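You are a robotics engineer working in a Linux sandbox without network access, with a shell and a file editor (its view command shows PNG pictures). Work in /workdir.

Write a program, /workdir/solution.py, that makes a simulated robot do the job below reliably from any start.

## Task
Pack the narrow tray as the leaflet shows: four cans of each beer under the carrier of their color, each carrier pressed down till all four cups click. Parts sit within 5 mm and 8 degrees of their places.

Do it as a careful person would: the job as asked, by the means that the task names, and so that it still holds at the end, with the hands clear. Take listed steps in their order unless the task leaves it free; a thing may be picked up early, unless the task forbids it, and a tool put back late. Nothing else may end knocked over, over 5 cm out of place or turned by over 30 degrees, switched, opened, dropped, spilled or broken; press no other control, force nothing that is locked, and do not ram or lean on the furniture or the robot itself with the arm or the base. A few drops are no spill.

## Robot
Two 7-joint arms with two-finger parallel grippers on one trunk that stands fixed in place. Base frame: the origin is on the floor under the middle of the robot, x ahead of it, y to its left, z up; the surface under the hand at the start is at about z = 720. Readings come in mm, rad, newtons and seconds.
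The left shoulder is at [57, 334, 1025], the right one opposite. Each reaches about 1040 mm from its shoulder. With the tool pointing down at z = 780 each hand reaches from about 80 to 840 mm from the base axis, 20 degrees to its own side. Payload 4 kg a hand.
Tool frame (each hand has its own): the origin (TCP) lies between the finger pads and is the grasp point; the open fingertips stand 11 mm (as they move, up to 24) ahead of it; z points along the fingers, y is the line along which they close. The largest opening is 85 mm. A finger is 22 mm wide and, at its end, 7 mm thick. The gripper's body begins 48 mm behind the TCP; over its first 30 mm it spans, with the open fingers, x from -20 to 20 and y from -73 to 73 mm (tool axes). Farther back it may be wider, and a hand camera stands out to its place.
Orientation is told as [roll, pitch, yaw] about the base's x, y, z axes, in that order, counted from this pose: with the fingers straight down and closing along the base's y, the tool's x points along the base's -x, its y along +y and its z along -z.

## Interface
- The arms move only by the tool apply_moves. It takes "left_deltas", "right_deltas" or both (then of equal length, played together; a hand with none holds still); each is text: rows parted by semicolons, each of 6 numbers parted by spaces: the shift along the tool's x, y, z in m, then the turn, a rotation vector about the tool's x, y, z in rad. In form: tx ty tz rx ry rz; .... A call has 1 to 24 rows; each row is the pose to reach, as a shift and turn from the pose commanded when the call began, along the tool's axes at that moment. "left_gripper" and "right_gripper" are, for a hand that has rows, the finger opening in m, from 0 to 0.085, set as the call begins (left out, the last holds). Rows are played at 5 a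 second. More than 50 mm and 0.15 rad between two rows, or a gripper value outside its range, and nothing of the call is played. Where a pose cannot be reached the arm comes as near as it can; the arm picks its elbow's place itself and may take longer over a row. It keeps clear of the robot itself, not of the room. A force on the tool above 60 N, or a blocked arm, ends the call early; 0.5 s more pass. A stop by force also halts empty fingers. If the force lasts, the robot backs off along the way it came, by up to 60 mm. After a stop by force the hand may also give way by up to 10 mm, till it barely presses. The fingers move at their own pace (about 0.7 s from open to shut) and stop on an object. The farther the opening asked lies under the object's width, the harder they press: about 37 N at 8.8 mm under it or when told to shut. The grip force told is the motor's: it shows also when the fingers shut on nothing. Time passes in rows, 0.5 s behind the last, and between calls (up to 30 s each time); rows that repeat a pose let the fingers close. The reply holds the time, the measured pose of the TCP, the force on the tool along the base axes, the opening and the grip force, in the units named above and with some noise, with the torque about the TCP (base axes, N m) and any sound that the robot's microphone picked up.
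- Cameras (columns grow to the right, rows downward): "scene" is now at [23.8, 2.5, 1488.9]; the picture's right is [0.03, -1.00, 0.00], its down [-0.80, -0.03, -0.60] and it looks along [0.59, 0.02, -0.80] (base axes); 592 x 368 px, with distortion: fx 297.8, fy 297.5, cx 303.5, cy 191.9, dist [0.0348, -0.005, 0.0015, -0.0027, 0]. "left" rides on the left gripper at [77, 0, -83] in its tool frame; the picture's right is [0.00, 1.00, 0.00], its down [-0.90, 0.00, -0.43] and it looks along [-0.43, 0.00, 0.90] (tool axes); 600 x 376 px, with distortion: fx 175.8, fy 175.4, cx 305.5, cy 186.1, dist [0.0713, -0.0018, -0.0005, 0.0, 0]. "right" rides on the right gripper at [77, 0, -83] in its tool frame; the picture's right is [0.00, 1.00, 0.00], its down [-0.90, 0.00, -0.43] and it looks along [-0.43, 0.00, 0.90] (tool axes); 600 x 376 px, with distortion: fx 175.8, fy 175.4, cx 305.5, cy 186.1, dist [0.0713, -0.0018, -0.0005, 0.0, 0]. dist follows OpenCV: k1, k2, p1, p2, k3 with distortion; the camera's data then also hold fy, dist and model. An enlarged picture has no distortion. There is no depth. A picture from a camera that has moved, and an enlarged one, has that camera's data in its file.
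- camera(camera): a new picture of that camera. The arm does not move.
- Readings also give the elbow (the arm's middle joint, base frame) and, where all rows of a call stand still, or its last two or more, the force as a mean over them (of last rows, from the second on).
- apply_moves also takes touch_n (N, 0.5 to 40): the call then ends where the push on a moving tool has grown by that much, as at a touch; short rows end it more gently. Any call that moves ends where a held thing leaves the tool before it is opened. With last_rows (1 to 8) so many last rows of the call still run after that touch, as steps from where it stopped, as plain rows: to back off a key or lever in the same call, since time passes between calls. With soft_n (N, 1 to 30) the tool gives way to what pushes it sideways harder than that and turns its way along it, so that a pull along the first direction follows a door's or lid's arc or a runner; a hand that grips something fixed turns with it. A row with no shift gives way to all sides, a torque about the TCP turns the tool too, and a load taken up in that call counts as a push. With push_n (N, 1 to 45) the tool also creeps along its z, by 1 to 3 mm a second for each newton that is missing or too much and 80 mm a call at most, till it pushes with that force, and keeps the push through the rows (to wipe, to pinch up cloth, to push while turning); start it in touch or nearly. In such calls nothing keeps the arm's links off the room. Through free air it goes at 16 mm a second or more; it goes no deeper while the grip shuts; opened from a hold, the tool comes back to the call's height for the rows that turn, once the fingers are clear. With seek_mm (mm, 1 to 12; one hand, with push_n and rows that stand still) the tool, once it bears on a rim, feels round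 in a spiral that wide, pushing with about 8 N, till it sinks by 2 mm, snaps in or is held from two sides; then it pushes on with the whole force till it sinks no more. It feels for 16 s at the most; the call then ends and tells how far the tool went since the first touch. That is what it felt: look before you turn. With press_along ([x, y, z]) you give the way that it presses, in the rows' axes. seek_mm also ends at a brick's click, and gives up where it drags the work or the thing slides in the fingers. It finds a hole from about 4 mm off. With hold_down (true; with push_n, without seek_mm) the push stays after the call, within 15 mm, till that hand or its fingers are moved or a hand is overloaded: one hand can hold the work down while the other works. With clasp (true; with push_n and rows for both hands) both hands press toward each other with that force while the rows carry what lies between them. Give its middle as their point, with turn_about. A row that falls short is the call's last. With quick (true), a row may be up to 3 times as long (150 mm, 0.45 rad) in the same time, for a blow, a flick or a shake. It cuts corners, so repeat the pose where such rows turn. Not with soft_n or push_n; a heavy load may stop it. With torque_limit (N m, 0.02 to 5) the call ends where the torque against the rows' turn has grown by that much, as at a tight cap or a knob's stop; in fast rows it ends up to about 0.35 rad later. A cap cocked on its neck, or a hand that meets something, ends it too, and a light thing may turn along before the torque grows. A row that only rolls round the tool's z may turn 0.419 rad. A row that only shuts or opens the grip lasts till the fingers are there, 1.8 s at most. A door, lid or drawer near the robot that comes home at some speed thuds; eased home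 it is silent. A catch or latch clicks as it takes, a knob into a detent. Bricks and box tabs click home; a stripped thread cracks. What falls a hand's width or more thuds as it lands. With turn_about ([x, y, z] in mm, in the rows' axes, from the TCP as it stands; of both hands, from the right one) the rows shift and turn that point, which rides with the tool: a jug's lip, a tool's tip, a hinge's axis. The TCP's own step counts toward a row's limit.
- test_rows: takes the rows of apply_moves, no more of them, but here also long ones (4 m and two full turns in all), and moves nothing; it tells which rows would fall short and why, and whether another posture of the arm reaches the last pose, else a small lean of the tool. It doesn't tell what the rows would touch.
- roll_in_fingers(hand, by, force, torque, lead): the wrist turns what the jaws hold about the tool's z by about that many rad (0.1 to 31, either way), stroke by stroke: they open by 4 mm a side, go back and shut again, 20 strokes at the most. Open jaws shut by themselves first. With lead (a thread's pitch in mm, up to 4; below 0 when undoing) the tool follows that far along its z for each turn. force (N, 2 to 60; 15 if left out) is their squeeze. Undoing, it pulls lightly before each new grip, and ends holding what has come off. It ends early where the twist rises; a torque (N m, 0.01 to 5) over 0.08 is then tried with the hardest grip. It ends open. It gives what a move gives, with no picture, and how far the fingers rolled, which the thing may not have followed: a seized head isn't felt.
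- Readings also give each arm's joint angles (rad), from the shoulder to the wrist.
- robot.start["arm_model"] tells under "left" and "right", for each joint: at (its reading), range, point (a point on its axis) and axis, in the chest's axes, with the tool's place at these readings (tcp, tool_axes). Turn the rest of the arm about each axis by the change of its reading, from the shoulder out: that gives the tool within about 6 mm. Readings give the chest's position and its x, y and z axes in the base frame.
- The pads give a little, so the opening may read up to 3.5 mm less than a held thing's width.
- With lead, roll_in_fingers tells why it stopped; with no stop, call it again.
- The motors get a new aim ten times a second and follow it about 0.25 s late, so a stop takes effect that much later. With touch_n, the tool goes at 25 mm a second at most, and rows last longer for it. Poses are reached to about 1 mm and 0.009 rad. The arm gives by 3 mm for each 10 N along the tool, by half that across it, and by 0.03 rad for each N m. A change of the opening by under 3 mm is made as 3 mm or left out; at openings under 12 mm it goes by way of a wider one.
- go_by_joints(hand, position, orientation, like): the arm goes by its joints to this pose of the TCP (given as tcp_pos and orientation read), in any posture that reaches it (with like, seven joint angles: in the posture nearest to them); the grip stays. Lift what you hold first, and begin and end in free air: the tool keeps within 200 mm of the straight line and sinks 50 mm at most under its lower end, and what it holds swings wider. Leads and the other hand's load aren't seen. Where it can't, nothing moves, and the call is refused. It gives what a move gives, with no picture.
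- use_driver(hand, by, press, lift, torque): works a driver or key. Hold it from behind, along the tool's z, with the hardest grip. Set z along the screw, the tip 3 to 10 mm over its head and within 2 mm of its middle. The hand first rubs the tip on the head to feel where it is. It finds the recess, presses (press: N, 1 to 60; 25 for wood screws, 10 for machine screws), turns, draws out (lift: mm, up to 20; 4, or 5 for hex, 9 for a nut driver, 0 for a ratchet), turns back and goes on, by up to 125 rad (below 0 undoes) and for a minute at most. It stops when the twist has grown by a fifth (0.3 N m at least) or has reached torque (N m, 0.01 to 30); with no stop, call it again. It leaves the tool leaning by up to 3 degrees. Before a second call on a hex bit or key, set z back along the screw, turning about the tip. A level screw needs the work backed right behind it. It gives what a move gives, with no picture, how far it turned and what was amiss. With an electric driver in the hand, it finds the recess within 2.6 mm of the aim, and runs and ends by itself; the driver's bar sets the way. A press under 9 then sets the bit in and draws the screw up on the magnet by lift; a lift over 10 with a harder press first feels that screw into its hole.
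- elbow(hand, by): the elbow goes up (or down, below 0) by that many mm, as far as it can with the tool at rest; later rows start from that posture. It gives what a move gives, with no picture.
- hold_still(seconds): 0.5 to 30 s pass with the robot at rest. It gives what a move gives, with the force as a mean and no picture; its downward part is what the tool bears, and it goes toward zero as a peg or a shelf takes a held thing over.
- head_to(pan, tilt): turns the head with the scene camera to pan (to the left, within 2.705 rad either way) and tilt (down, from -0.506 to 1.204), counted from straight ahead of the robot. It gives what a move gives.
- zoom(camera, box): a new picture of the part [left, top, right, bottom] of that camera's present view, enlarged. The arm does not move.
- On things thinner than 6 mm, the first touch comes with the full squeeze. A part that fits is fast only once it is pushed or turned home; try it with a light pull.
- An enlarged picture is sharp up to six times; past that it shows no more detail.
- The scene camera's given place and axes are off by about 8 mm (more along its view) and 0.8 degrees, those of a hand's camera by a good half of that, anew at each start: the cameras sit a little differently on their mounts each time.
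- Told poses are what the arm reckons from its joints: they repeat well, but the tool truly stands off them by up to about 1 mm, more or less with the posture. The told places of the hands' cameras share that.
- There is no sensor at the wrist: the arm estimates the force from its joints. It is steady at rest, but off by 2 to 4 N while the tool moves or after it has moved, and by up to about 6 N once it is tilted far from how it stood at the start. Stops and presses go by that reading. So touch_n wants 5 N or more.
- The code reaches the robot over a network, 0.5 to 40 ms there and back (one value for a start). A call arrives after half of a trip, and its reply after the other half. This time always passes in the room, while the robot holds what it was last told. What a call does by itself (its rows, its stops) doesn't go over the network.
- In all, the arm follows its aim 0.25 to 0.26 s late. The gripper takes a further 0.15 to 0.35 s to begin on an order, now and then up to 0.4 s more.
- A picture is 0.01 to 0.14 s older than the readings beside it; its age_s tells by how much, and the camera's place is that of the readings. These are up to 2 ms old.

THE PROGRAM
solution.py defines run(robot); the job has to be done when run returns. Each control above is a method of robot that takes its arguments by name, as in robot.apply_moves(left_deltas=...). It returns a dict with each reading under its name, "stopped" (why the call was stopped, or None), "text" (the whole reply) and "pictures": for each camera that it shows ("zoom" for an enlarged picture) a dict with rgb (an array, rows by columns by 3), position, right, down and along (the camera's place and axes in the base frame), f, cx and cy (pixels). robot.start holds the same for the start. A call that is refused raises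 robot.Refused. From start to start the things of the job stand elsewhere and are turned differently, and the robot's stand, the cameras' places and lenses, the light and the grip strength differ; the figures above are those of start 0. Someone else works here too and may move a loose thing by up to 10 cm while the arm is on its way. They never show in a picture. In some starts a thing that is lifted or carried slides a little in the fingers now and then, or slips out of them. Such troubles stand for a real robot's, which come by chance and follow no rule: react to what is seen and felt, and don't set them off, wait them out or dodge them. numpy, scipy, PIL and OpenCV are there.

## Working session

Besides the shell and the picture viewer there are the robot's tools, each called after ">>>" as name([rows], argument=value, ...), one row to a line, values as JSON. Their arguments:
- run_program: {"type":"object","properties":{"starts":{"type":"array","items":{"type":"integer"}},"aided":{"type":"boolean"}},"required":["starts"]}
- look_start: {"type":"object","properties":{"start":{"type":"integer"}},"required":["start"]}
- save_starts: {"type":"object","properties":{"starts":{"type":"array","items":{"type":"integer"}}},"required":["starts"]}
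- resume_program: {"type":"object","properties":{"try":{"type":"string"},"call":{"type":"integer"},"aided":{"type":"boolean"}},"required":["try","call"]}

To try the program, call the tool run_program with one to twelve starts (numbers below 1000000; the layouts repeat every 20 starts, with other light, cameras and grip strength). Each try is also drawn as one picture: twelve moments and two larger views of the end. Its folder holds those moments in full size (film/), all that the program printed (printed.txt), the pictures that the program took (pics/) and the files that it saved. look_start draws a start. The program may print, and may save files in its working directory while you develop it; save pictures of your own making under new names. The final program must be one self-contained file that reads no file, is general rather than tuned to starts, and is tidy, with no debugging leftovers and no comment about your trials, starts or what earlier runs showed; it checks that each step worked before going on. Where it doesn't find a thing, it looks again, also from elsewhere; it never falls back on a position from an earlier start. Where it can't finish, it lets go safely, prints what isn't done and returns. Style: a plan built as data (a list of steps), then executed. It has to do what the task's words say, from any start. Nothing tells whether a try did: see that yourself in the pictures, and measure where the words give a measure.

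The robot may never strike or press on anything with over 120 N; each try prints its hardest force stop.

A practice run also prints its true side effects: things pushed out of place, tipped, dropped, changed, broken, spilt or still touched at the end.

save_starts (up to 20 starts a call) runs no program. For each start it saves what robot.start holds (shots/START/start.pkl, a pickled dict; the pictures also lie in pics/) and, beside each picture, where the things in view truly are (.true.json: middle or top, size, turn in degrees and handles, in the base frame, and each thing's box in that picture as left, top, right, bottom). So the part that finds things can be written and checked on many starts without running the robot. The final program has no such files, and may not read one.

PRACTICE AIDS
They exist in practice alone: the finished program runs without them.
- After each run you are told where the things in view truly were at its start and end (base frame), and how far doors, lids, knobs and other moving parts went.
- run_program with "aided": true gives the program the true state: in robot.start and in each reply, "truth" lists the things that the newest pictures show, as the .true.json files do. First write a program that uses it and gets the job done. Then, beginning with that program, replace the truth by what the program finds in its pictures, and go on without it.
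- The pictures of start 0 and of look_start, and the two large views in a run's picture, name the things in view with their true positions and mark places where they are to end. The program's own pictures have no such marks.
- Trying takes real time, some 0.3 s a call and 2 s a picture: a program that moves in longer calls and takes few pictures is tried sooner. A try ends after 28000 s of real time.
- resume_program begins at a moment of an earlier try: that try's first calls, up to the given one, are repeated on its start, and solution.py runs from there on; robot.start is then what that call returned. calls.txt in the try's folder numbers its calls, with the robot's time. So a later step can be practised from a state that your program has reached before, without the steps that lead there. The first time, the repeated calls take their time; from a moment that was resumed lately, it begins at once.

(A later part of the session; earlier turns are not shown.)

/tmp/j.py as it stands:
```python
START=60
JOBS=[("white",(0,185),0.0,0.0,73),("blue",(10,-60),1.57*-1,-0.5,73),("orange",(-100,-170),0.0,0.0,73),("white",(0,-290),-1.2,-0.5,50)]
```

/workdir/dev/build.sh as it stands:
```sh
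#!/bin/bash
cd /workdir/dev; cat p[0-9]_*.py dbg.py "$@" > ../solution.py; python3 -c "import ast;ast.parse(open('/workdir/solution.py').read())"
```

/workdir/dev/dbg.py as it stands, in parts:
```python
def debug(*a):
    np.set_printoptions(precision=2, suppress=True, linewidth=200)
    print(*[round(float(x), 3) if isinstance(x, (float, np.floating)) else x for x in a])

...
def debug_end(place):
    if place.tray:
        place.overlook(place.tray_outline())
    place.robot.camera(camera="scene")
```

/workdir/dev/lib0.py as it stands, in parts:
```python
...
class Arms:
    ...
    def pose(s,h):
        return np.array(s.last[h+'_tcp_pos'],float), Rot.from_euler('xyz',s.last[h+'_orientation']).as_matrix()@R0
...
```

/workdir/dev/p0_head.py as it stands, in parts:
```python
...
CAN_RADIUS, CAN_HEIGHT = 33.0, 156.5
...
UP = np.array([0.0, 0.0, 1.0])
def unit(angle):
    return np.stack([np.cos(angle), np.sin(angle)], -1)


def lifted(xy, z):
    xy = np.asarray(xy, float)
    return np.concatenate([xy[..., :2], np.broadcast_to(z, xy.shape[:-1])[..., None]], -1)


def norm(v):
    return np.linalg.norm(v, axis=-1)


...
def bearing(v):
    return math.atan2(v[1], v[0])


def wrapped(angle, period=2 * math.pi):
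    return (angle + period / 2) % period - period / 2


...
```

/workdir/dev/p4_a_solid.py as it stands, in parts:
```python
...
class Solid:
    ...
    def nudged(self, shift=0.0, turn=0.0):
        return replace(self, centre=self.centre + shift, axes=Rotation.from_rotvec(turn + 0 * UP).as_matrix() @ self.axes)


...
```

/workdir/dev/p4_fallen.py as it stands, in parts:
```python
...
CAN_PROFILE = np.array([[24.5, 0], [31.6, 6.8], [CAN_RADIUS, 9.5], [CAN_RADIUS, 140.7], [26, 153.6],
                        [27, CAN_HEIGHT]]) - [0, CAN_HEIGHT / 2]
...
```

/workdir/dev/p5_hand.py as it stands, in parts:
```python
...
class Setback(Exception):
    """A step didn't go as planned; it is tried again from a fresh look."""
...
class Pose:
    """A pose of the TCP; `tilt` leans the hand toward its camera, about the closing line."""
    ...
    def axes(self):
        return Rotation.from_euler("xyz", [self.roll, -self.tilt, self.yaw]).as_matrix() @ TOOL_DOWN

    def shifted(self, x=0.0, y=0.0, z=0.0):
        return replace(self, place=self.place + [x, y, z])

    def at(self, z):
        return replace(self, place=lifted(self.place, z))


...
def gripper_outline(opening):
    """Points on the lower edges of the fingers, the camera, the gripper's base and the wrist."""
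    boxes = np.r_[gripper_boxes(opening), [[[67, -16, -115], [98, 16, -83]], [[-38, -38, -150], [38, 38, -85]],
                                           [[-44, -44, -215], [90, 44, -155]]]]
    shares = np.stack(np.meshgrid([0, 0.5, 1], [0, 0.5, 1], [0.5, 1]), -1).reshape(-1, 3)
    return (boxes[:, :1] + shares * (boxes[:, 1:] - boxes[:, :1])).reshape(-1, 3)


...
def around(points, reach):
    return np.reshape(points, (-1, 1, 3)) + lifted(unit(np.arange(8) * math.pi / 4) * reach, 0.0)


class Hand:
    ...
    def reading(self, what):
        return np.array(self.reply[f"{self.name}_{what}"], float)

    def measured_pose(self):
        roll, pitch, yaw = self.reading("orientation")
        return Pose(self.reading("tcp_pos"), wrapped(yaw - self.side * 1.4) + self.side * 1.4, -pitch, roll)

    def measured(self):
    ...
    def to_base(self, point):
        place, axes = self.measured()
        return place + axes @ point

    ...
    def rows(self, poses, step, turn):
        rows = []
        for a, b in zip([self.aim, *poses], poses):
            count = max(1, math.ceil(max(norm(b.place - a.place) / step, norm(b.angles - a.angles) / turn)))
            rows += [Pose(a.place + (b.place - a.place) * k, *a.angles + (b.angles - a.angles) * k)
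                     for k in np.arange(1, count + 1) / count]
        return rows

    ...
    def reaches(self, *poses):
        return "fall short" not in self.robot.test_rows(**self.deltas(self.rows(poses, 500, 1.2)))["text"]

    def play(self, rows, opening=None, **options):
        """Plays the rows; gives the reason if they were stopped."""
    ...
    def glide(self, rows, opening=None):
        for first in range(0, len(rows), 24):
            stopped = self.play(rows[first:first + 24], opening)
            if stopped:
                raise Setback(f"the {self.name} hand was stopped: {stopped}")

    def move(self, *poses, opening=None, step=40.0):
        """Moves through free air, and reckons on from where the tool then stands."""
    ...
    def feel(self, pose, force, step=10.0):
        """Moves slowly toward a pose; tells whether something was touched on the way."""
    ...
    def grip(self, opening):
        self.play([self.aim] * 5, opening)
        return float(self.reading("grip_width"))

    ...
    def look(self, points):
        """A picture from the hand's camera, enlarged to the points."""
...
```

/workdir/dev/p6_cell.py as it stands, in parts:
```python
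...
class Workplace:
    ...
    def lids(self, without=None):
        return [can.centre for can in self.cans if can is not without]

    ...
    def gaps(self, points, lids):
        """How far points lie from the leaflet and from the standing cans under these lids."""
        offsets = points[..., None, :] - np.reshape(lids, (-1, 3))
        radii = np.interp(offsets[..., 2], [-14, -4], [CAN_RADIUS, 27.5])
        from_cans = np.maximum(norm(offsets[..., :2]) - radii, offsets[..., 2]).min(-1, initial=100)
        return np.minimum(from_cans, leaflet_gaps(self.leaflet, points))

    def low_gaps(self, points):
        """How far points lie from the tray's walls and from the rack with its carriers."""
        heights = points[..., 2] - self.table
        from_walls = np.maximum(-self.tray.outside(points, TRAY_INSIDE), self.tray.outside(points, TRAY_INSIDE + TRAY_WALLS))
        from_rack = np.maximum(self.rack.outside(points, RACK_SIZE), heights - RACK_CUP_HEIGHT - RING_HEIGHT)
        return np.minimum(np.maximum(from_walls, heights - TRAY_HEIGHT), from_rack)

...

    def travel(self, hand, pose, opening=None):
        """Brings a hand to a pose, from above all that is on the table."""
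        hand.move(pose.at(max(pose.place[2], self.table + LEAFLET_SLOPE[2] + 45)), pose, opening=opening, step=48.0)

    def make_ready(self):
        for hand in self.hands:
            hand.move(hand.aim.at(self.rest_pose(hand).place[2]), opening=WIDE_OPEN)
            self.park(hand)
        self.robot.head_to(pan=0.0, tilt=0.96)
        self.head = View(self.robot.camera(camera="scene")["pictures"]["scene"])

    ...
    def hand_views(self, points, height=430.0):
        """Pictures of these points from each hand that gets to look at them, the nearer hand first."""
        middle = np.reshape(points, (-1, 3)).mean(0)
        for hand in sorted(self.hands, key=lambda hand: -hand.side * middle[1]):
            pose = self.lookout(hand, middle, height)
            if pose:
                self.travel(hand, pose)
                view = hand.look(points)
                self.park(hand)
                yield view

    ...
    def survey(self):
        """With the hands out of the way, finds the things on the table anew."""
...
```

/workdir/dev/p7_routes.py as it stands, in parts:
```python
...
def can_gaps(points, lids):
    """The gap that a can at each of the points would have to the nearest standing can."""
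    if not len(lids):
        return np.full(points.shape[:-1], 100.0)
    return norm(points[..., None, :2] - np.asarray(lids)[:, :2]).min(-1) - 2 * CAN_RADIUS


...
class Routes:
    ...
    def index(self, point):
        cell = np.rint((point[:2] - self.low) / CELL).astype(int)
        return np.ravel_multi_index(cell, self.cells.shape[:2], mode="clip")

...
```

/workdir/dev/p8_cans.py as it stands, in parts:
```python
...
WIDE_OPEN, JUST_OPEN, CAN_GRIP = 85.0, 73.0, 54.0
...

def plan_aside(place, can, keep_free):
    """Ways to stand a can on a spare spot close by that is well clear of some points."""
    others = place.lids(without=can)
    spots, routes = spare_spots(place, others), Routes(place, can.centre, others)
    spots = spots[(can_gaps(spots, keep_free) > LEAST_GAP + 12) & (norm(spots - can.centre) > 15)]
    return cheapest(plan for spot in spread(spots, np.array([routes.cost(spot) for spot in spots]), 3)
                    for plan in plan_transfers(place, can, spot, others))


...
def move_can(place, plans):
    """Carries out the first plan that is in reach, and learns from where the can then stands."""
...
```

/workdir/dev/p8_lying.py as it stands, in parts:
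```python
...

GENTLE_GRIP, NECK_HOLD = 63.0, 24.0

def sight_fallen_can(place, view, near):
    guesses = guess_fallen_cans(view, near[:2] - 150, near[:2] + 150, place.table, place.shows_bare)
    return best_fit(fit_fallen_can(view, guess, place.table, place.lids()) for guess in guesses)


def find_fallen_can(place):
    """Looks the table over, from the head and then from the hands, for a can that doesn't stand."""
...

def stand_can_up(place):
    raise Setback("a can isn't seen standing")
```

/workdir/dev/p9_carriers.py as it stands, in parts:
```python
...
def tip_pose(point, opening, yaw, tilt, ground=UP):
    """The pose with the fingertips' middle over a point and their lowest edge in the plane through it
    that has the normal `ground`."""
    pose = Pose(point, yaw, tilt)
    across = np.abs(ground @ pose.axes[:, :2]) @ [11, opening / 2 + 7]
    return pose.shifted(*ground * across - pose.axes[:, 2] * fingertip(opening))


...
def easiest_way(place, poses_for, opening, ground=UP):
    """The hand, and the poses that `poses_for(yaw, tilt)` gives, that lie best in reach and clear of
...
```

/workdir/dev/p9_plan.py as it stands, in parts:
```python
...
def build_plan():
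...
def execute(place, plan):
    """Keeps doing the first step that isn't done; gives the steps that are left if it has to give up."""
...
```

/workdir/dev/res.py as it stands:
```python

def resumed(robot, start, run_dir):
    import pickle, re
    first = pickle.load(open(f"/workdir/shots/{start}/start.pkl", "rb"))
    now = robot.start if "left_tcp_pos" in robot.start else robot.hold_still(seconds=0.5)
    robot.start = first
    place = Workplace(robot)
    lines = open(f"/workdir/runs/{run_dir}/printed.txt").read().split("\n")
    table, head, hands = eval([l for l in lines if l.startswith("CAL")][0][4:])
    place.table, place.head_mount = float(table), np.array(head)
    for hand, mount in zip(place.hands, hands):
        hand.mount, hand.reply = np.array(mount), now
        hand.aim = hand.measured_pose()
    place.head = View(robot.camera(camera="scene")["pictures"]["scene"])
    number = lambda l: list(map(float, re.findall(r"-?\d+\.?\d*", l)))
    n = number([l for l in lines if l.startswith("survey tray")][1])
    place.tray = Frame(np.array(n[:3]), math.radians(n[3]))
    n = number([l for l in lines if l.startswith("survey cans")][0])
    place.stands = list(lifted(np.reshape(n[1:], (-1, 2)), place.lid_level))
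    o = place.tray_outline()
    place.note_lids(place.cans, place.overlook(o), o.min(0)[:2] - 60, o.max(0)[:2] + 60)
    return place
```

View /tmp/m.png

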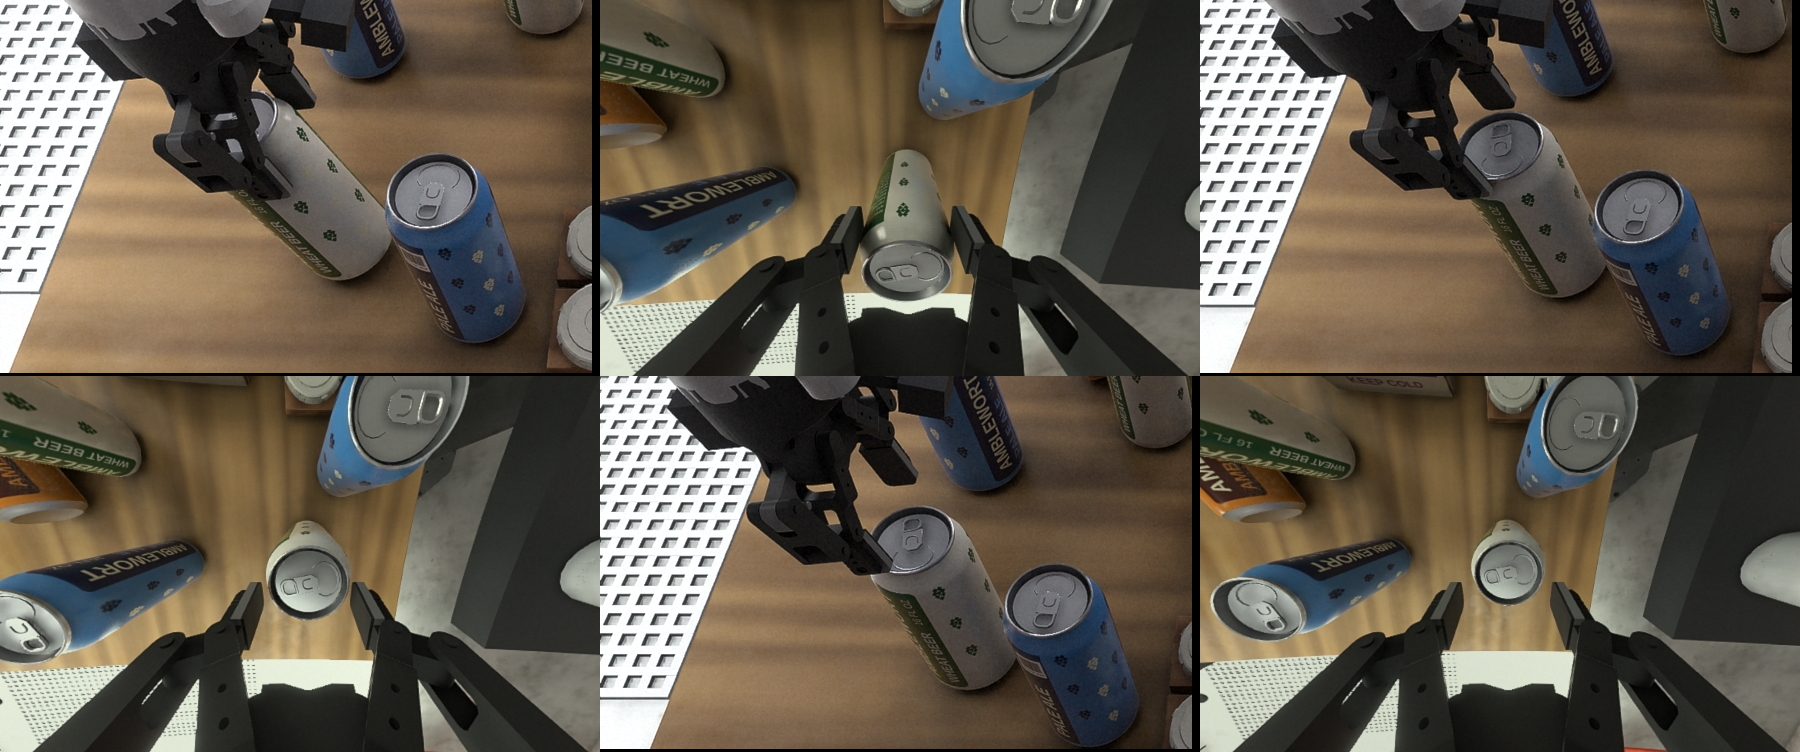

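```bash
cd /workdir/dev; python3 - <<'EOF'
def sub(f,a,b,n=1):
    s=open(f).read(); assert s.count(a)>=1,(f,a); assert n==0 or s.count(a)==n,(f,a,s.count(a)); open(f,'w').write(s.replace(a,b))
s=open('p8_lying.py').read()
s=s.replace("GENTLE_GRIP, NECK_HOLD = 63.0, 24.0","GENTLE_GRIP, NECK_HOLD, ROLL_STROKE = 62.5, 30.0, 20.0")
s=s[:s.index('def stand_can_up')]+'''def raising_arc(can, slide):
    """The way of a point near a fallen can's lid as the can is raised on the edge of its foot, which is
    dragged along by `slide` at first."""
    shares, arm = np.linspace(0, 1, 9), CAN_HEIGHT / 2 - NECK_HOLD
    leans = can.lean * (1 - shares)
    hold = [0, arm] - CAN_PROFILE[:3]
    heights = (np.outer(np.cos(leans), hold[:, 1]) - np.outer(np.sin(leans), hold[:, 0])).max(1)
    ahead = np.sin(leans) * hold[0, 1] + np.cos(leans) * hold[0, 0] + slide * np.minimum(2 * shares, 1)
    return can.to_base(arm * UP) + lifted(np.outer(ahead - ahead[0], unit(bearing(can.axes[:, 2]))), heights - heights[0])


def free_gap(place, points):
    return min(place.gaps(points, place.lids()).min(), place.low_gaps(points).min())


def plan_raisings(place, can):
    """Ways to raise a fallen can, as (cost, hand, opening, poses). The more the wrist turns along, the less
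    the can has to pivot between the fingers."""
    options, way = [], bearing(can.axes[:, 2])
    for slide in (50, 25, 0) if can.lean > 1.2 else (0, 20):
        arc = raising_arc(can, slide)
        body = around([lifted(arc[-1], place.table + height) for height in (5, 70)], CAN_RADIUS)
        if free_gap(place, body) < 1 or free_gap(place, lifted(arc[-1], place.table)) < CAN_RADIUS:
            continue
        for hand, facing, opening in itertools.product(place.hands, (1, -1), (WIDE_OPEN, JUST_OPEN)):
            yaw, outline = hand.own_yaw(way + math.pi * (facing < 0)), gripper_outline(opening)
            for first, last in itertools.product(np.radians([-40, -25, -12, 0, 15]), np.radians([45, 30, 15])):
                tilts = np.linspace(first + math.pi / 2 - can.lean, last, len(arc))
                poses = [Pose(point, yaw, facing * tilt) for point, tilt in zip(arc, tilts)]
                slack = min(map(hand.slack, poses))
                gap = min(free_gap(place, pose.place + outline @ pose.axes.T) for pose in poses) if slack > 0 else 0
                if gap > 1.5:
                    cost = first - 1.5 * last + max(0, 10 - gap) / 10 + max(0, 30 - slack) / 30 + 0.3 * (opening < WIDE_OPEN)
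                    options.append((cost, hand, opening, poses))
    return sorted(options, key=lambda option: option[0])


def raise_can(place, hand, opening, poses):
    place.travel(hand, poses[0].shifted(z=55), opening)
    if hand.feel(poses[0], 8.0, 5.0):
        raise Setback("the fingers met something on the way down to the fallen can")
    try:
        if abs(hand.grip(GENTLE_GRIP) - 2 * CAN_RADIUS) > 3:
            raise Setback("the fingers didn't close on the fallen can")
        hand.glide(hand.rows(poses[1:], 8.0, 0.06))
        touched = hand.feel(hand.aim.shifted(z=-12), 6.0, 1.5)
        debug(" raised", touched, hand.aim.place - poses[-1].place, hand.reading("grip_width"), hand.reading("grasp_force"))
    finally:
        hand.grip(opening)
    hand.move(hand.aim.shifted(z=70), step=12.0)


def roll_can(place, can, way):
    """Rolls a lying can sideways by one stroke of the shut fingertips over its top."""
    stations = can.to_base(np.outer([0, -40, 35], UP)) + CAN_RADIUS * UP
    start = max(stations, key=lambda station: min(50, can_gaps(station, place.lids()))) - way * ROLL_STROKE / 2
    points = start + 30 * UP, start, start + 2 * ROLL_STROKE * way
    hand, (hover, touch, _) = easiest_way(place, lambda yaw, tilt: [tip_pose(point, 0, yaw, tilt) for point in points], 0.0)
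    debug("roll", hand.name, way, np.degrees(touch.angles))
    place.travel(hand, hover, 0.0)
    if not hand.feel(touch.shifted(z=-10), 7.0, 2.5) or hand.aim.place[2] > touch.place[2] + 8:
        raise Setback("the fingertips didn't meet the fallen can's top")
    debug(" touched", hand.aim.place - touch.place)
    hand.feel(hand.aim.shifted(*2 * ROLL_STROKE * way), 25.0, 4.0)
    debug(" rolled", hand.aim.place - touch.place, hand.reading("contact_force"))
    hand.move(hand.aim.shifted(z=30), step=8.0)


def way_to_roll(place, can):
    """The side to which a few strokes would roll a lying can to where it can be raised, or None."""
    across = np.cross(can.axes[:, 2], UP)
    ways = [across, -across] if abs(can.axes[2, 2]) < 0.1 else []
    for strokes in (1, 2, 3, 4):
        body = can.to_base(np.outer(np.linspace(-45, 45, 7), UP))
        ways = [way for way in ways if free_gap(place, body + strokes * ROLL_STROKE * way) > CAN_RADIUS - 4]
        for way in ways:
            if plan_raisings(place, can.nudged(strokes * ROLL_STROKE * way)):
                return way
    return None


def stand_can_up(place):
    """Makes one move toward standing up a can that has fallen: raises it, rolls it to where there is
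    room for that, or takes the nearest standing can out of the way."""
    can = find_fallen_can(place)
    raising = next((plan for _, *plan in plan_raisings(place, can)[:15] if plan[0].reaches(*plan[2][::2])), None)
    way = None if raising else way_to_roll(place, can)
    if raising:
        debug("raise", raising[0].name, raising[1], np.degrees(raising[2][0].angles), np.degrees(raising[2][-1].angles), raising[2][-1].place)
        raise_can(place, *raising)
    elif way is not None:
        roll_can(place, can, way)
    else:
        body = lifted(can.to_base(np.outer([-45, 0, 45], UP)), place.lid_level)
        nearest = min(place.cans, key=lambda other: norm(other.centre - body[-1]))
        move_can(place, plan_aside(place, nearest, around(body, 50).reshape(-1, 3), list(body)))
    place.survey()
'''
open('p8_lying.py','w').write(s)
sub('p8_cans.py','''def plan_aside(place, can, keep_free):
    """Ways to stand a can on a spare spot close by that is well clear of some points."""
    others = place.lids(without=can)
''','''def plan_aside(place, can, keep_free, more_lids=()):
    """Ways to stand a can on a spare spot close by that is well clear of some points."""
    others = [*place.lids(without=can), *more_lids]
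''')
sub('p5_hand.py','''        return Pose(self.reading("tcp_pos"), wrapped(yaw - self.side * 1.4) + self.side * 1.4, -pitch, roll)
''','''        return Pose(self.reading("tcp_pos"), self.own_yaw(yaw), -pitch, roll)
''')
sub('p5_hand.py','''    def measured_pose(self):''','''    def own_yaw(self, yaw):
        """A yaw as this arm's wrist gets to it."""
        return wrapped(yaw - self.side * 1.4) + self.side * 1.4

    def measured_pose(self):''')
EOF
cat > e18.py <<'EOF'

def run(robot):
    place = resumed(robot, START, f"031_start{START}")
    place.calibrated = True
    print([s.what for s in execute(place, build_plan()[:5])])
    debug_end(place)
EOF
echo "START = 64" > /tmp/j.py; ./build.sh res.py /tmp/j.py e18.py
```

```text
(no output)
```

>>> resume_program(try="034_start64", call=141)

```text
start 64: the program ran to its end; ended at 800 s after 487 calls; force stops 0; side effects: none; picture: runs/041_start64/film.png
truly, at the start (base frame, mm): 
truly, at the end (base frame, mm): 
 0. ]
short [-14.64  12.24 180.87] 181.87 [ 0.02 -0.01  0.01] [ 0.01  1.16 -1.58  0.42  1.43  1.7   3.05]
 touched [ 0.03 -0.14 -1.33]
 rolled [-37.28 -14.55  -1.33] [0.8 0.4 1.4]
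survey tray [580.77 -90.3  779.83] -0.076 0.977
  packed o[0.1 0.4]
survey cans 11 b[399. 200.] w[629. 184.] b[631. 326.] w[447. 430.] o[ 426. -383.] b[ 648. -367.] b[ 399. -521.] o[ 527. -494.] w[ 541. -372.] w[ 633. -484.]
 fallen guess 0 [758.   168.   753.63] [-0.5   0.87  0.  ] 0.276
  fallen fit (array([783.81, 163.83, 753.85]), array([ 0.36, -0.93, -0.01]), np.float64(0.8113207547169812))
roll left [-0.93 -0.36  0.  ] [-22.5  15.    0. ]
short [-14.73   8.9  181.67] 182.483 [ 0.02 -0.01 -0.01] [ 0.01  1.16 -1.62  0.42  1.46  1.71  3.06]
 touched [-0.05  0.25 -1.74]
 rolled [-37.35 -14.19  -1.74] [ 1.6 -0.3  2.4]
survey tray [580.76 -90.33 779.83] -0.067 0.972
  packed o[0.1 0.3]
survey cans 11 b[399. 200.] w[629. 183.] b[631. 326.] w[447. 430.] o[ 426. -383.] b[ 648. -367.] o[ 527. -494.] b[ 399. -522.] w[ 541. -372.] w[ 633. -484.]
 fallen guess 0 [758.   168.   753.63] [-0.5   0.87  0.  ] 0.245
  fallen fit (array([783.8 , 164.01, 753.94]), array([ 0.36, -0.93, -0.02]), np.float64(0.8176100628930818))
roll left [-0.93 -0.36  0.  ] [-22.5  15.    0. ]
short [-14.53  11.42 181.68] 182.62 [ 0.02 -0.01  0.  ] [ 0.01  1.16 -1.58  0.41  1.43  1.71  3.06]
 touched [-0.01 -0.22 -1.84]
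 rolled [-37.31 -14.64  -1.84] [2.7 1.  1.6]
survey tray [580.75 -90.45 779.83] -0.063 0.972
  packed o[0.1 0.2]
survey cans 11 b[399. 200.] w[629. 184.] b[631. 326.] w[447. 430.] o[ 426. -383.] b[ 648. -367.] b[ 399. -522.] o[ 527. -494.] w[ 541. -372.] w[ 633. -484.]
 fallen guess 0 [758.   164.   753.63] [-0.34  0.94  0.  ] 0.148
  fallen fit (array([773.12, 159.89, 756.06]), array([ 0.36, -0.93, -0.04]), np.float64(0.6774193548387096))
short [ 4.11 -0.96  1.99] 4.668 [-0.01 -0.    0.  ] [ 0.39  0.96 -1.02  0.76  0.92  1.48  2.53]
  fallen fit (array([771.06, 158.06, 754.62]), array([ 0.36, -0.93, -0.  ]), np.float64(0.861904761904762))
raise left 85.0 [111.21 -14.78   0.  ] [111.21 -45.     0.  ] [751.95 207.33 848.38]
short [-58.12  54.42 223.27] 237.042 [-0.25  0.03 -0.01] [ 0.14  1.15 -1.    0.02  0.77  1.91  1.21]
 raised True [0.   0.   2.12] 65.1 19.2
survey tray [580.77 -90.27 779.83] -0.065 0.966
  packed o[0.1 0.4]
survey cans 12 b[399. 200.] w[629. 184.] b[631. 326.] w[447. 430.] o[ 426. -383.] b[ 648. -367.] b[ 399. -521.] o[ 527. -494.] w[ 541. -372.] w[ 633. -484.] o[739. 243.]
[]
```

```bash
cd /workdir; grep -v "^survey tray\|^  packed" runs/041_start64/printed.txt | cut -c1-190; ls runs | tail -3
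```

```text
survey cans 10 o[ 426. -383.] o[ 528. -493.] b[ 400. -521.] w[ 541. -372.] b[399. 200.] b[ 648. -367.] w[ 633. -484.] w[678. 183.] b[631. 327.]
survey carriers b[ 404.6 -254.4  753.3] yaw 0.1 lean 0.2 0.87 w[404.2  74.5 754.3] yaw -0.0 lean 0.1 0.93 o[405.8 -90.2 751.3] yaw 0.1 lean 0.2 0.76
warmths [ 1.03 -0.5   0.16]
LEAFLET [ 748.42 -196.74  723.63] 6.057 0.863 ['orange', 'blue', 'white']
 fallen guess 0 [450.   372.   753.63] [0.17 0.98 0.  ] 0.434
  fallen fit (array([445.11, 361.57, 753.48]), array([ 0.01, -1.  ,  0.01]), np.float64(0.7926829268292683))
raise left 85.0 [ 90.45 -15.38   0.  ] [ 90.45 -45.     0.  ] [444.7  414.16 846.53]
  REPLY t=167.9 heard: thud | stopped in row 19 (left hand): the held thing left the tool; the commanded pose is now the measured one
Setback while trying to have all twelve cans standing: the left hand was stopped: stopped in row 19 (left hand): the held thing left the tool; the commanded pose is now the measured one
survey cans 10 b[399. 200.] b[631. 326.] w[678. 183.] o[ 426. -383.] b[ 648. -367.] o[ 527. -494.] b[ 399. -521.] w[ 541. -372.] w[ 633. -484.]
 fallen guess 0 [458.   348.   753.63] [0. 1. 0.] 0.408
  fallen fit (array([450.48, 340.99, 753.59]), array([ 0.05, -1.  ,  0.02]), np.float64(0.7773279352226721))
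raise left 85.0 [92.83 -0.89  0.  ] [ 92.83 -45.     0.  ] [447.89 393.29 846.03]
 raised False [  0.   0. -12.] 64.9 19.2
survey cans 11 b[399. 200.] b[631. 326.] w[678. 183.] o[ 426. -383.] b[ 648. -367.] b[ 399. -521.] o[ 527. -494.] w[ 541. -372.] w[ 633. -484.] w[448. 431.]
 fallen guess 1 [798.   192.   753.63] [0.5  0.87 0.  ] 0.141
  fallen fit (array([771.11, 192.85, 754.75]), array([ 0.39, -0.92,  0.01]), np.float64(0.763265306122449))
roll left [ 0.92  0.39 -0.  ] [37.5 22.   0. ]
 touched [ 0.32  0.02 -0.23]
 rolled [37.08 15.77 -0.23] [-0.5  0.2  2.3]
survey cans 11 b[399. 200.] w[678. 183.] b[631. 326.] w[447. 430.] o[ 426. -383.] b[ 648. -367.] b[ 399. -521.] o[ 527. -494.] w[ 541. -372.] w[ 633. -484.]
 fallen guess 1 [806.   188.   753.63] [0.64 0.77 0.  ] 0.167
  fallen fit None
short [-2.13  0.62  2.75] 3.529 [ 0.01 -0.    0.  ] [ 0.17  0.58 -1.06  1.53  0.95  1.04  2.1 ]
  fallen fit (array([768.68, 192.09, 754.54]), array([ 0.42, -0.91, -0.02]), np.float64(0.7661290322580645))
plan left white [678.11 183.36] [629. 184.] cost 0.1 yaws -0 -0 tilt 0 rise 73 [ 0.  0. 18.] t 285.8
lid_drop 0.962 0.299
 picked [0.31 0.61 0.  ] 0.299 65.5 40.6
lid_drop 0.962 -0.021
 set True [ 0.96 -0.19  0.92] [0. 0.] [ 0.8 -0.9 -1.7]
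survey cans 11 b[399. 200.] w[629. 183.] w[447. 430.] b[631. 326.] o[ 426. -383.] b[ 648. -367.] b[ 399. -521.] o[ 527. -494.] w[ 541. -372.] w[ 633. -484.]
survey cans 11 b[399. 200.] w[629. 184.] b[631. 326.] w[447. 430.] o[ 426. -383.] b[ 648. -367.] b[ 399. -521.] o[ 527. -494.] w[ 541. -372.] w[ 633. -484.]
 fallen guess 0 [730.   184.   772.48] [-0.73  0.61  0.3 ] 0.114
  fallen fit (array([771.13, 192.9 , 754.88]), array([ 0.39, -0.92,  0.01]), np.float64(0.8623481781376519))
raise left 85.0 [113.21 -15.47   0.  ] [113.21 -45.     0.  ] [750.42 241.2  847.81]
short [-49.45  43.94 220.73] 230.428 [-0.22  0.03 -0.01] [ 0.09  1.15 -0.93  0.04  0.68  1.89  1.18]
 raised True [0.   0.   5.29] 65.1 20.6
  REPLY t=370.4 heard: thud
survey cans 11 b[399. 200.] w[629. 184.] b[631. 326.] w[447. 430.] o[ 426. -383.] b[ 648. -367.] b[ 399. -521.] o[ 527. -494.] w[ 541. -372.] w[ 633. -484.]
 fallen guess 0 [746.   180.   753.63] [-0.64  0.77  0.  ] 0.191
  fallen fit (array([777.07, 181.99, 754.72]), array([ 0.4 , -0.92,  0.01]), np.float64(0.8380566801619433))
raise left 85.0 [113.31 -15.56   0.  ] [113.31 -45.     0.  ] [756.3  230.21 847.55]
short [-63.07  57.62 222.31] 238.156 [-0.27  0.05 -0.  ] [ 0.08  1.14 -1.04  0.07  0.79  1.9   1.21]
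 raised True [0.   0.   2.25] 65.1 19.6
  REPLY t=415.9 heard: thud
short [-0.9   2.4  -6.33] 6.832 [-0.    0.   -0.01] [-1.34  0.8  -1.84  1.5   0.78  1.8   2.57]
survey cans 11 b[399. 200.] w[629. 183.] b[631. 326.] w[447. 430.] o[ 426. -383.] b[ 648. -367.] b[ 399. -521.] o[ 527. -494.] w[ 541. -372.] w[ 633. -484.]
 fallen guess 0 [758.   180.   753.63] [-0.5   0.87  0.  ] 0.192
  fallen fit (array([782.14, 176.18, 754.57]), array([ 0.4 , -0.92,  0.01]), np.float64(0.8421052631578947))
raise left 85.0 [113.52 -15.65   0.  ] [113.52 -45.     0.  ] [761.2  224.29 847.29]
short [-69.89  63.16 224.09] 243.081 [-0.31  0.05 -0.01] [ 0.1   1.14 -0.98  0.02  0.75  1.92  1.26]
 raised True [0.   0.   0.61] 65.1 19.6
  REPLY t=464.9 heard: thud
survey cans 11 b[399. 200.] w[629. 184.] b[631. 326.] w[447. 430.] o[ 426. -383.] b[ 648. -367.] b[ 399. -521.] o[ 527. -494.] w[ 541. -372.] w[ 633. -484.]
 fallen guess 0 [758.   168.   753.63] [-0.5   0.87  0.  ] 0.254
short [-0.2   1.3  -3.53] 3.77 [ 0.    0.   -0.01] [-1.35  0.75 -1.79  1.49  0.74  1.77  2.61]
  fallen fit (array([782.72, 163.57, 754.65]), array([ 0.36, -0.93,  0.01]), np.float64(0.8185483870967742))
roll left [-0.93 -0.36  0.  ] [-22.5  15.    0. ]
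short [-11.35   5.79 180.07] 180.524 [ 0.01 -0.    0.  ] [ 0.03  1.2  -1.82  0.41  1.67  1.75  3.06]
 touched [-0.08 -0.19 -2.54]
 rolled [-37.43 -14.52  -2.54] [ 0.9 -0.8  2.9]
survey cans 11 b[399. 200.] w[629. 183.] b[631. 326.] w[447. 430.] o[ 426. -383.] b[ 648. -367.] b[ 399. -522.] o[ 527. -494.] w[ 541. -372.] w[ 633. -484.]
 fallen guess 0 [758.   168.   753.63] [-0.5   0.87  0.  ] 0.262
  fallen fit (array([784.01, 163.7 , 753.81]), array([ 0.36, -0.93, -0.01]), np.float64(0.8509316770186336))
roll left [-0.93 -0.36  0.  ] [-22.5  15.    0. ]
short [-14.24  11.54 182.01] 182.932 [ 0.02 -0.01 -0.01] [ 0.01  1.16 -1.63  0.41  1.47  1.71  3.06]
 touched [ 0.07  0.13 -1.68]
 rolled [-37.24 -14.26  -1.68] [ 1.4 -0.3  1.5]
survey cans 11 b[399. 200.] w[629. 184.] b[631. 326.] w[447. 430.] o[ 426. -383.] b[ 648. -367.] b[ 399. -521.] o[ 527. -494.] w[ 541. -372.] w[ 633. -484.]
 fallen guess 0 [758.   168.   753.63] [-0.5   0.87  0.  ] 0.265
  fallen fit (array([783.9 , 163.53, 753.62]), array([ 0.36, -0.93, -0.01]), np.float64(0.84472049689441))
roll left [-0.93 -0.36  0.  ] [-22.5  15.    0. ]
short [-13.13  11.51 180.4 ] 181.244 [ 0.02 -0.01  0.01] [ 0.02  1.17 -1.63  0.4   1.48  1.72  3.07]
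 touched [ 0.12 -0.12 -1.69]
 rolled [-37.19 -14.52  -1.69] [2.5 0.4 1.3]
survey cans 11 b[399. 200.] w[629. 183.] b[631. 326.] w[447. 430.] o[ 426. -383.] b[ 648. -367.] b[ 399. -521.] o[ 527. -494.] w[ 541. -372.] w[ 633. -484.]
 fallen guess 0 [758.   168.   753.63] [-0.5   0.87  0.  ] 0.24
  fallen fit (array([783.91, 163.75, 753.69]), array([ 0.36, -0.93, -0.01]), np.float64(0.8417721518987342))
roll left [-0.93 -0.36  0.  ] [-22.5  15.    0. ]
short [-13.03  13.39 184.84] 185.777 [ 0.02 -0.01 -0.01] [ 0.01  1.17 -1.67  0.4   1.51  1.72  3.07]
 touched [-0.05 -0.09 -1.67]
 rolled [-37.36 -14.48  -1.67] [0.7 1.4 3.5]
survey cans 11 b[399. 200.] w[629. 184.] b[631. 326.] w[447. 430.] o[ 426. -383.] b[ 648. -367.] b[ 399. -521.] o[ 527. -494.] w[ 541. -372.] w[ 633. -484.]
 fallen guess 0 [758.   168.   753.63] [-0.5   0.87  0.  ] 0.257
  fallen fit (array([783.83, 163.76, 753.64]), array([ 0.36, -0.93, -0.01]), np.float64(0.825))
roll left [-0.93 -0.36  0.  ] [-22.5  15.    0. ]
short [-12.55  12.98 182.08] 182.977 [ 0.03 -0.01 -0.01] [ 0.01  1.17 -1.64  0.4   1.49  1.72  3.06]
 touched [-0.08  0.04 -1.42]
 rolled [-37.39 -14.37  -1.42] [2.4 0.6 3.8]
survey cans 11 b[399. 200.] w[629. 184.] b[631. 326.] w[447. 430.] o[ 426. -383.] b[ 648. -367.] b[ 399. -521.] o[ 527. -494.] w[ 541. -372.] w[ 633. -484.]
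 fallen guess 0 [758.   168.   753.63] [-0.5   0.87  0.  ] 0.263
  fallen fit (array([783.92, 163.7 , 753.56]), array([ 0.36, -0.93, -0.02]), np.float64(0.8385093167701864))
roll left [-0.93 -0.36  0.  ] [-22.5  15.    0. ]
short [-14.64  12.24 180.87] 181.87 [ 0.02 -0.01  0.01] [ 0.01  1.16 -1.58  0.42  1.43  1.7   3.05]
 touched [ 0.03 -0.14 -1.33]
 rolled [-37.28 -14.55  -1.33] [0.8 0.4 1.4]
survey cans 11 b[399. 200.] w[629. 184.] b[631. 326.] w[447. 430.] o[ 426. -383.] b[ 648. -367.] b[ 399. -521.] o[ 527. -494.] w[ 541. -372.] w[ 633. -484.]
 fallen guess 0 [758.   168.   753.63] [-0.5   0.87  0.  ] 0.276
  fallen fit (array([783.81, 163.83, 753.85]), array([ 0.36, -0.93, -0.01]), np.float64(0.8113207547169812))
roll left [-0.93 -0.36  0.  ] [-22.5  15.    0. ]
short [-14.73   8.9  181.67] 182.483 [ 0.02 -0.01 -0.01] [ 0.01  1.16 -1.62  0.42  1.46  1.71  3.06]
 touched [-0.05  0.25 -1.74]
 rolled [-37.35 -14.19  -1.74] [ 1.6 -0.3  2.4]
survey cans 11 b[399. 200.] w[629. 183.] b[631. 326.] w[447. 430.] o[ 426. -383.] b[ 648. -367.] o[ 527. -494.] b[ 399. -522.] w[ 541. -372.] w[ 633. -484.]
 fallen guess 0 [758.   168.   753.63] [-0.5   0.87  0.  ] 0.245
  fallen fit (array([783.8 , 164.01, 753.94]), array([ 0.36, -0.93, -0.02]), np.float64(0.8176100628930818))
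roll left [-0.93 -0.36  0.  ] [-22.5  15.    0. ]
short [-14.53  11.42 181.68] 182.62 [ 0.02 -0.01  0.  ] [ 0.01  1.16 -1.58  0.41  1.43  1.71  3.06]
 touched [-0.01 -0.22 -1.84]
 rolled [-37.31 -14.64  -1.84] [2.7 1.  1.6]
survey cans 11 b[399. 200.] w[629. 184.] b[631. 326.] w[447. 430.] o[ 426. -383.] b[ 648. -367.] b[ 399. -522.] o[ 527. -494.] w[ 541. -372.] w[ 633. -484.]
 fallen guess 0 [758.   164.   753.63] [-0.34  0.94  0.  ] 0.148
  fallen fit (array([773.12, 159.89, 756.06]), array([ 0.36, -0.93, -0.04]), np.float64(0.6774193548387096))
short [ 4.11 -0.96  1.99] 4.668 [-0.01 -0.    0.  ] [ 0.39  0.96 -1.02  0.76  0.92  1.48  2.53]
  fallen fit (array([771.06, 158.06, 754.62]), array([ 0.36, -0.93, -0.  ]), np.float64(0.861904761904762))
raise left 85.0 [111.21 -14.78   0.  ] [111.21 -45.     0.  ] [751.95 207.33 848.38]
short [-58.12  54.42 223.27] 237.042 [-0.25  0.03 -0.01] [ 0.14  1.15 -1.    0.02  0.77  1.91  1.21]
 raised True [0.   0.   2.12] 65.1 19.2
survey cans 12 b[399. 200.] w[629. 184.] b[631. 326.] w[447. 430.] o[ 426. -383.] b[ 648. -367.] b[ 399. -521.] o[ 527. -494.] w[ 541. -372.] w[ 633. -484.] o[739. 243.]
[]
039_start64
040_start64
041_start64
```

View /workdir/runs/041_start64/film.png

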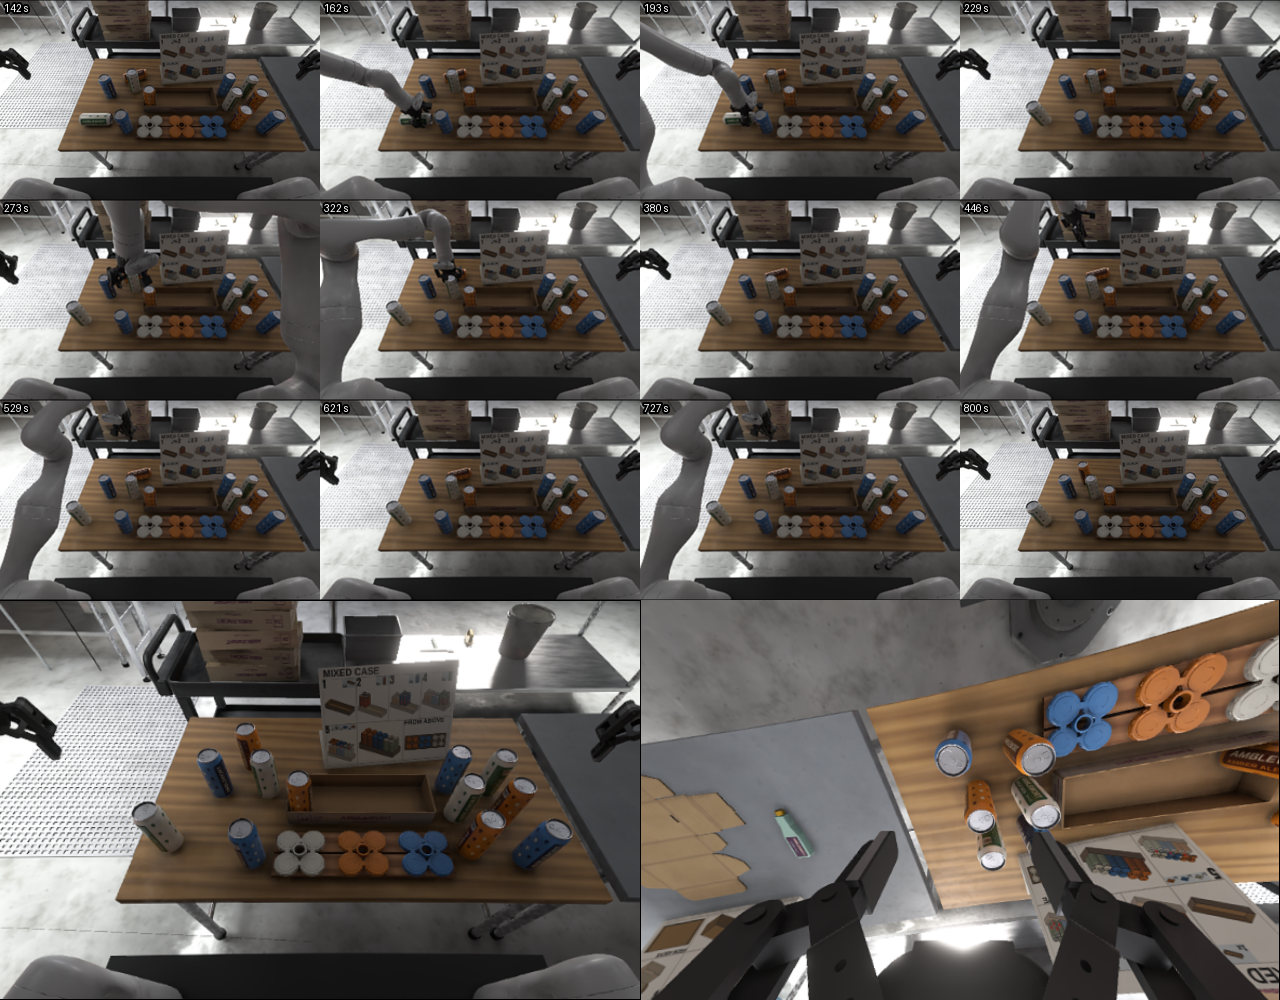

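```bash
cd /workdir/dev; python3 - <<'EOF'
def sub(f,a,b,n=1):
    s=open(f).read(); assert s.count(a)>=1,(f,a); assert n==0 or s.count(a)==n,(f,a,s.count(a)); open(f,'w').write(s.replace(a,b))
s=open('p6_cell.py').read()
a=s.index('    def travel'); b=s.index('    def make_ready')
s=s[:a]+'''    def above(self, pose):
        """The pose from which a hand comes down to this one, clear of all standing cans."""
        return pose.at(max(pose.place[2], self.lid_level + 70))

'''+s[b:]
s=s.replace("                self.travel(hand, pose)\n","                hand.move(self.above(pose), pose, step=48.0)\n")
open('p6_cell.py','w').write(s)
s=open('p8_lying.py').read()
s=s[:s.index('def raising_arc')]+'''def raising_arc(can, leans, slide):
    """Where a point near a fallen can's lid goes as the can is raised through these leans on the edge of
    its foot, which is dragged along by `slide` at first."""
    arm = CAN_HEIGHT / 2 - NECK_HOLD
    hold = [0, arm] - CAN_PROFILE[:3]
    heights = (np.outer(np.cos(leans), hold[:, 1]) - np.outer(np.sin(leans), hold[:, 0])).max(1)
    ahead = np.sin(leans) * hold[0, 1] + np.cos(leans) * hold[0, 0] + slide * np.minimum(2 - 2 * leans / leans[0], 1)
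    return can.to_base(arm * UP) + lifted(np.outer(ahead - ahead[0], unit(bearing(can.axes[:, 2]))), heights - heights[0])


def free_gap(place, points):
    return min(place.gaps(points, place.lids()).min(), place.low_gaps(points).min())


def plan_raisings(place, can):
    """Ways to raise a fallen can, as (cost, hand, opening, poses). The wrist turns with the can as far as
    it may; the rest the can pivots between the fingers at first, while its weight makes it do so."""
    options, way, leans = [], bearing(can.axes[:, 2]), np.linspace(can.lean, 0, 10)
    for slide in (50, 25, 0) if can.lean > 1.2 else (0, 20):
        arc = raising_arc(can, leans, slide)
        if free_gap(place, lifted(arc[-1:], place.table + 20)) < CAN_RADIUS + 1 or can.lean > 1.7:
            continue
        for hand, facing, opening in itertools.product(place.hands, (1, -1), (WIDE_OPEN, JUST_OPEN)):
            yaw, outline = hand.own_yaw(way + math.pi * (facing < 0)), gripper_outline(opening)
            for swing, last in itertools.product(np.radians([90, 75, 60, 45, 32]), np.radians([55, 45, 32, 18])):
                poses = [Pose(point, yaw, facing * (last - min(lean, swing))) for point, lean in zip(arc, leans)]
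                slack = min(map(hand.slack, [place.above(poses[0]), *poses])) if swing - last < 0.8 else 0
                gap = min(free_gap(place, pose.place + outline @ pose.axes.T) for pose in poses) if slack > 0 else 0
                if gap > 1.5:
                    cost = max(0, can.lean - swing) + 0.5 * abs(last - 0.75) + 0.2 * (opening < WIDE_OPEN)
                    options.append((cost + max(0, 10 - gap) / 15 + max(0, 30 - slack) / 40, hand, opening, poses))
    return sorted(options, key=lambda option: option[0])


def raise_can(place, hand, opening, poses):
    standing = len(place.cans)
    hand.move(place.above(poses[0]), poses[0].shifted(z=55), opening=opening)
    if hand.feel(poses[0], 8.0, 5.0):
        raise Setback("the fingers met something on the way down to the fallen can")
    try:
        if abs(hand.grip(GENTLE_GRIP) - 2 * CAN_RADIUS) > 3:
            raise Setback("the fingers didn't close on the fallen can")
        hand.glide(hand.rows(poses[1:], 10.0, 0.09))
        touched = hand.feel(hand.aim.shifted(z=-12), 6.0, 1.5)
        debug(" raised", touched, hand.aim.place - poses[-1].place, hand.reading("grip_width"), hand.reading("grasp_force"))
    finally:
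        hand.grip(opening)
    hand.move(place.above(hand.aim), step=12.0)
    place.survey()
    if len(place.cans) <= standing:
        raise Setback("the fallen can didn't stay standing")


def roll_can(place, can, way):
    """Rolls a lying can sideways by one stroke of the shut fingertips over its top."""
    stations = can.to_base(np.outer([0, -40, 35], UP)) + CAN_RADIUS * UP
    start = max(stations, key=lambda station: min(50, can_gaps(station, place.lids()))) - way * ROLL_STROKE / 2

    def poses_for(yaw, tilt):
        touch = tip_pose(start, 0, yaw, tilt)
        return [touch, touch.shifted(*2 * ROLL_STROKE * way), place.above(touch)]

    hand, (touch, _, above) = easiest_way(place, poses_for, 0.0)
    debug("roll", hand.name, way, np.degrees(touch.angles))
    hand.move(above, touch.shifted(z=25), opening=0.0)
    if not hand.feel(touch.shifted(z=-10), 7.0, 2.5) or hand.aim.place[2] > touch.place[2] + 8:
        raise Setback("the fingertips didn't meet the fallen can's top")
    debug(" touched", hand.aim.place - touch.place)
    rows = [hand.aim] * 3 + hand.rows([hand.aim.shifted(*2 * ROLL_STROKE * way)], 2.5, 0.1)
    hand.play(rows, push_n=ROLL_PUSH, press_along=(-UP @ hand.aim.axes).tolist())
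    hand.aim = hand.measured_pose()
    debug(" rolled", hand.aim.place - touch.place, hand.reading("contact_force"))
    hand.move(hand.aim.shifted(z=20), step=5.0)
    hand.move(place.above(hand.aim))
    rolled = sight_fallen_can(place, hand.look(around(can.centre, 160)), can.centre)
    place.survey()
    if rolled and (rolled.centre - can.centre) @ way < 5:
        raise Setback("the fallen can didn't roll")


'''+s[s.index('def way_to_roll'):s.index('def stand_can_up')]+'''def stand_can_up(place):
    """Makes one move toward standing up a can that has fallen: raises it, rolls it to where there is
    room for that, or takes the nearest standing can out of the way."""
    can = find_fallen_can(place)
    for _, hand, opening, poses in plan_raisings(place, can)[:25]:
        if hand.reaches(place.above(poses[0]), *poses[::3]):
            debug("raise", hand.name, opening, np.degrees(poses[0].angles), np.degrees(poses[-1].angles), poses[-1].place)
            return raise_can(place, hand, opening, poses)
    way = way_to_roll(place, can)
    if way is not None:
        return roll_can(place, can, way)
    body = lifted(can.to_base(np.outer([-45, 0, 45], UP)), place.lid_level)
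    nearest = min(place.cans, key=lambda other: norm(other.centre - body[-1]))
    move_can(place, plan_aside(place, nearest, around(body, 50).reshape(-1, 3), list(body)))
'''
s=s.replace("GENTLE_GRIP, NECK_HOLD, ROLL_STROKE = 62.5, 30.0, 20.0","GENTLE_GRIP, NECK_HOLD = 62.5, 30.0\nROLL_STROKE, ROLL_PUSH = 22.0, 12.0")
open('p8_lying.py','w').write(s)
EOF
tail -2 ../runs/036_start60/calls.txt; echo "START = 60" > /tmp/j.py; ./build.sh res.py /tmp/j.py e18.py
```

```text
181 174.8 s zoom
182 174.8 s camera
```

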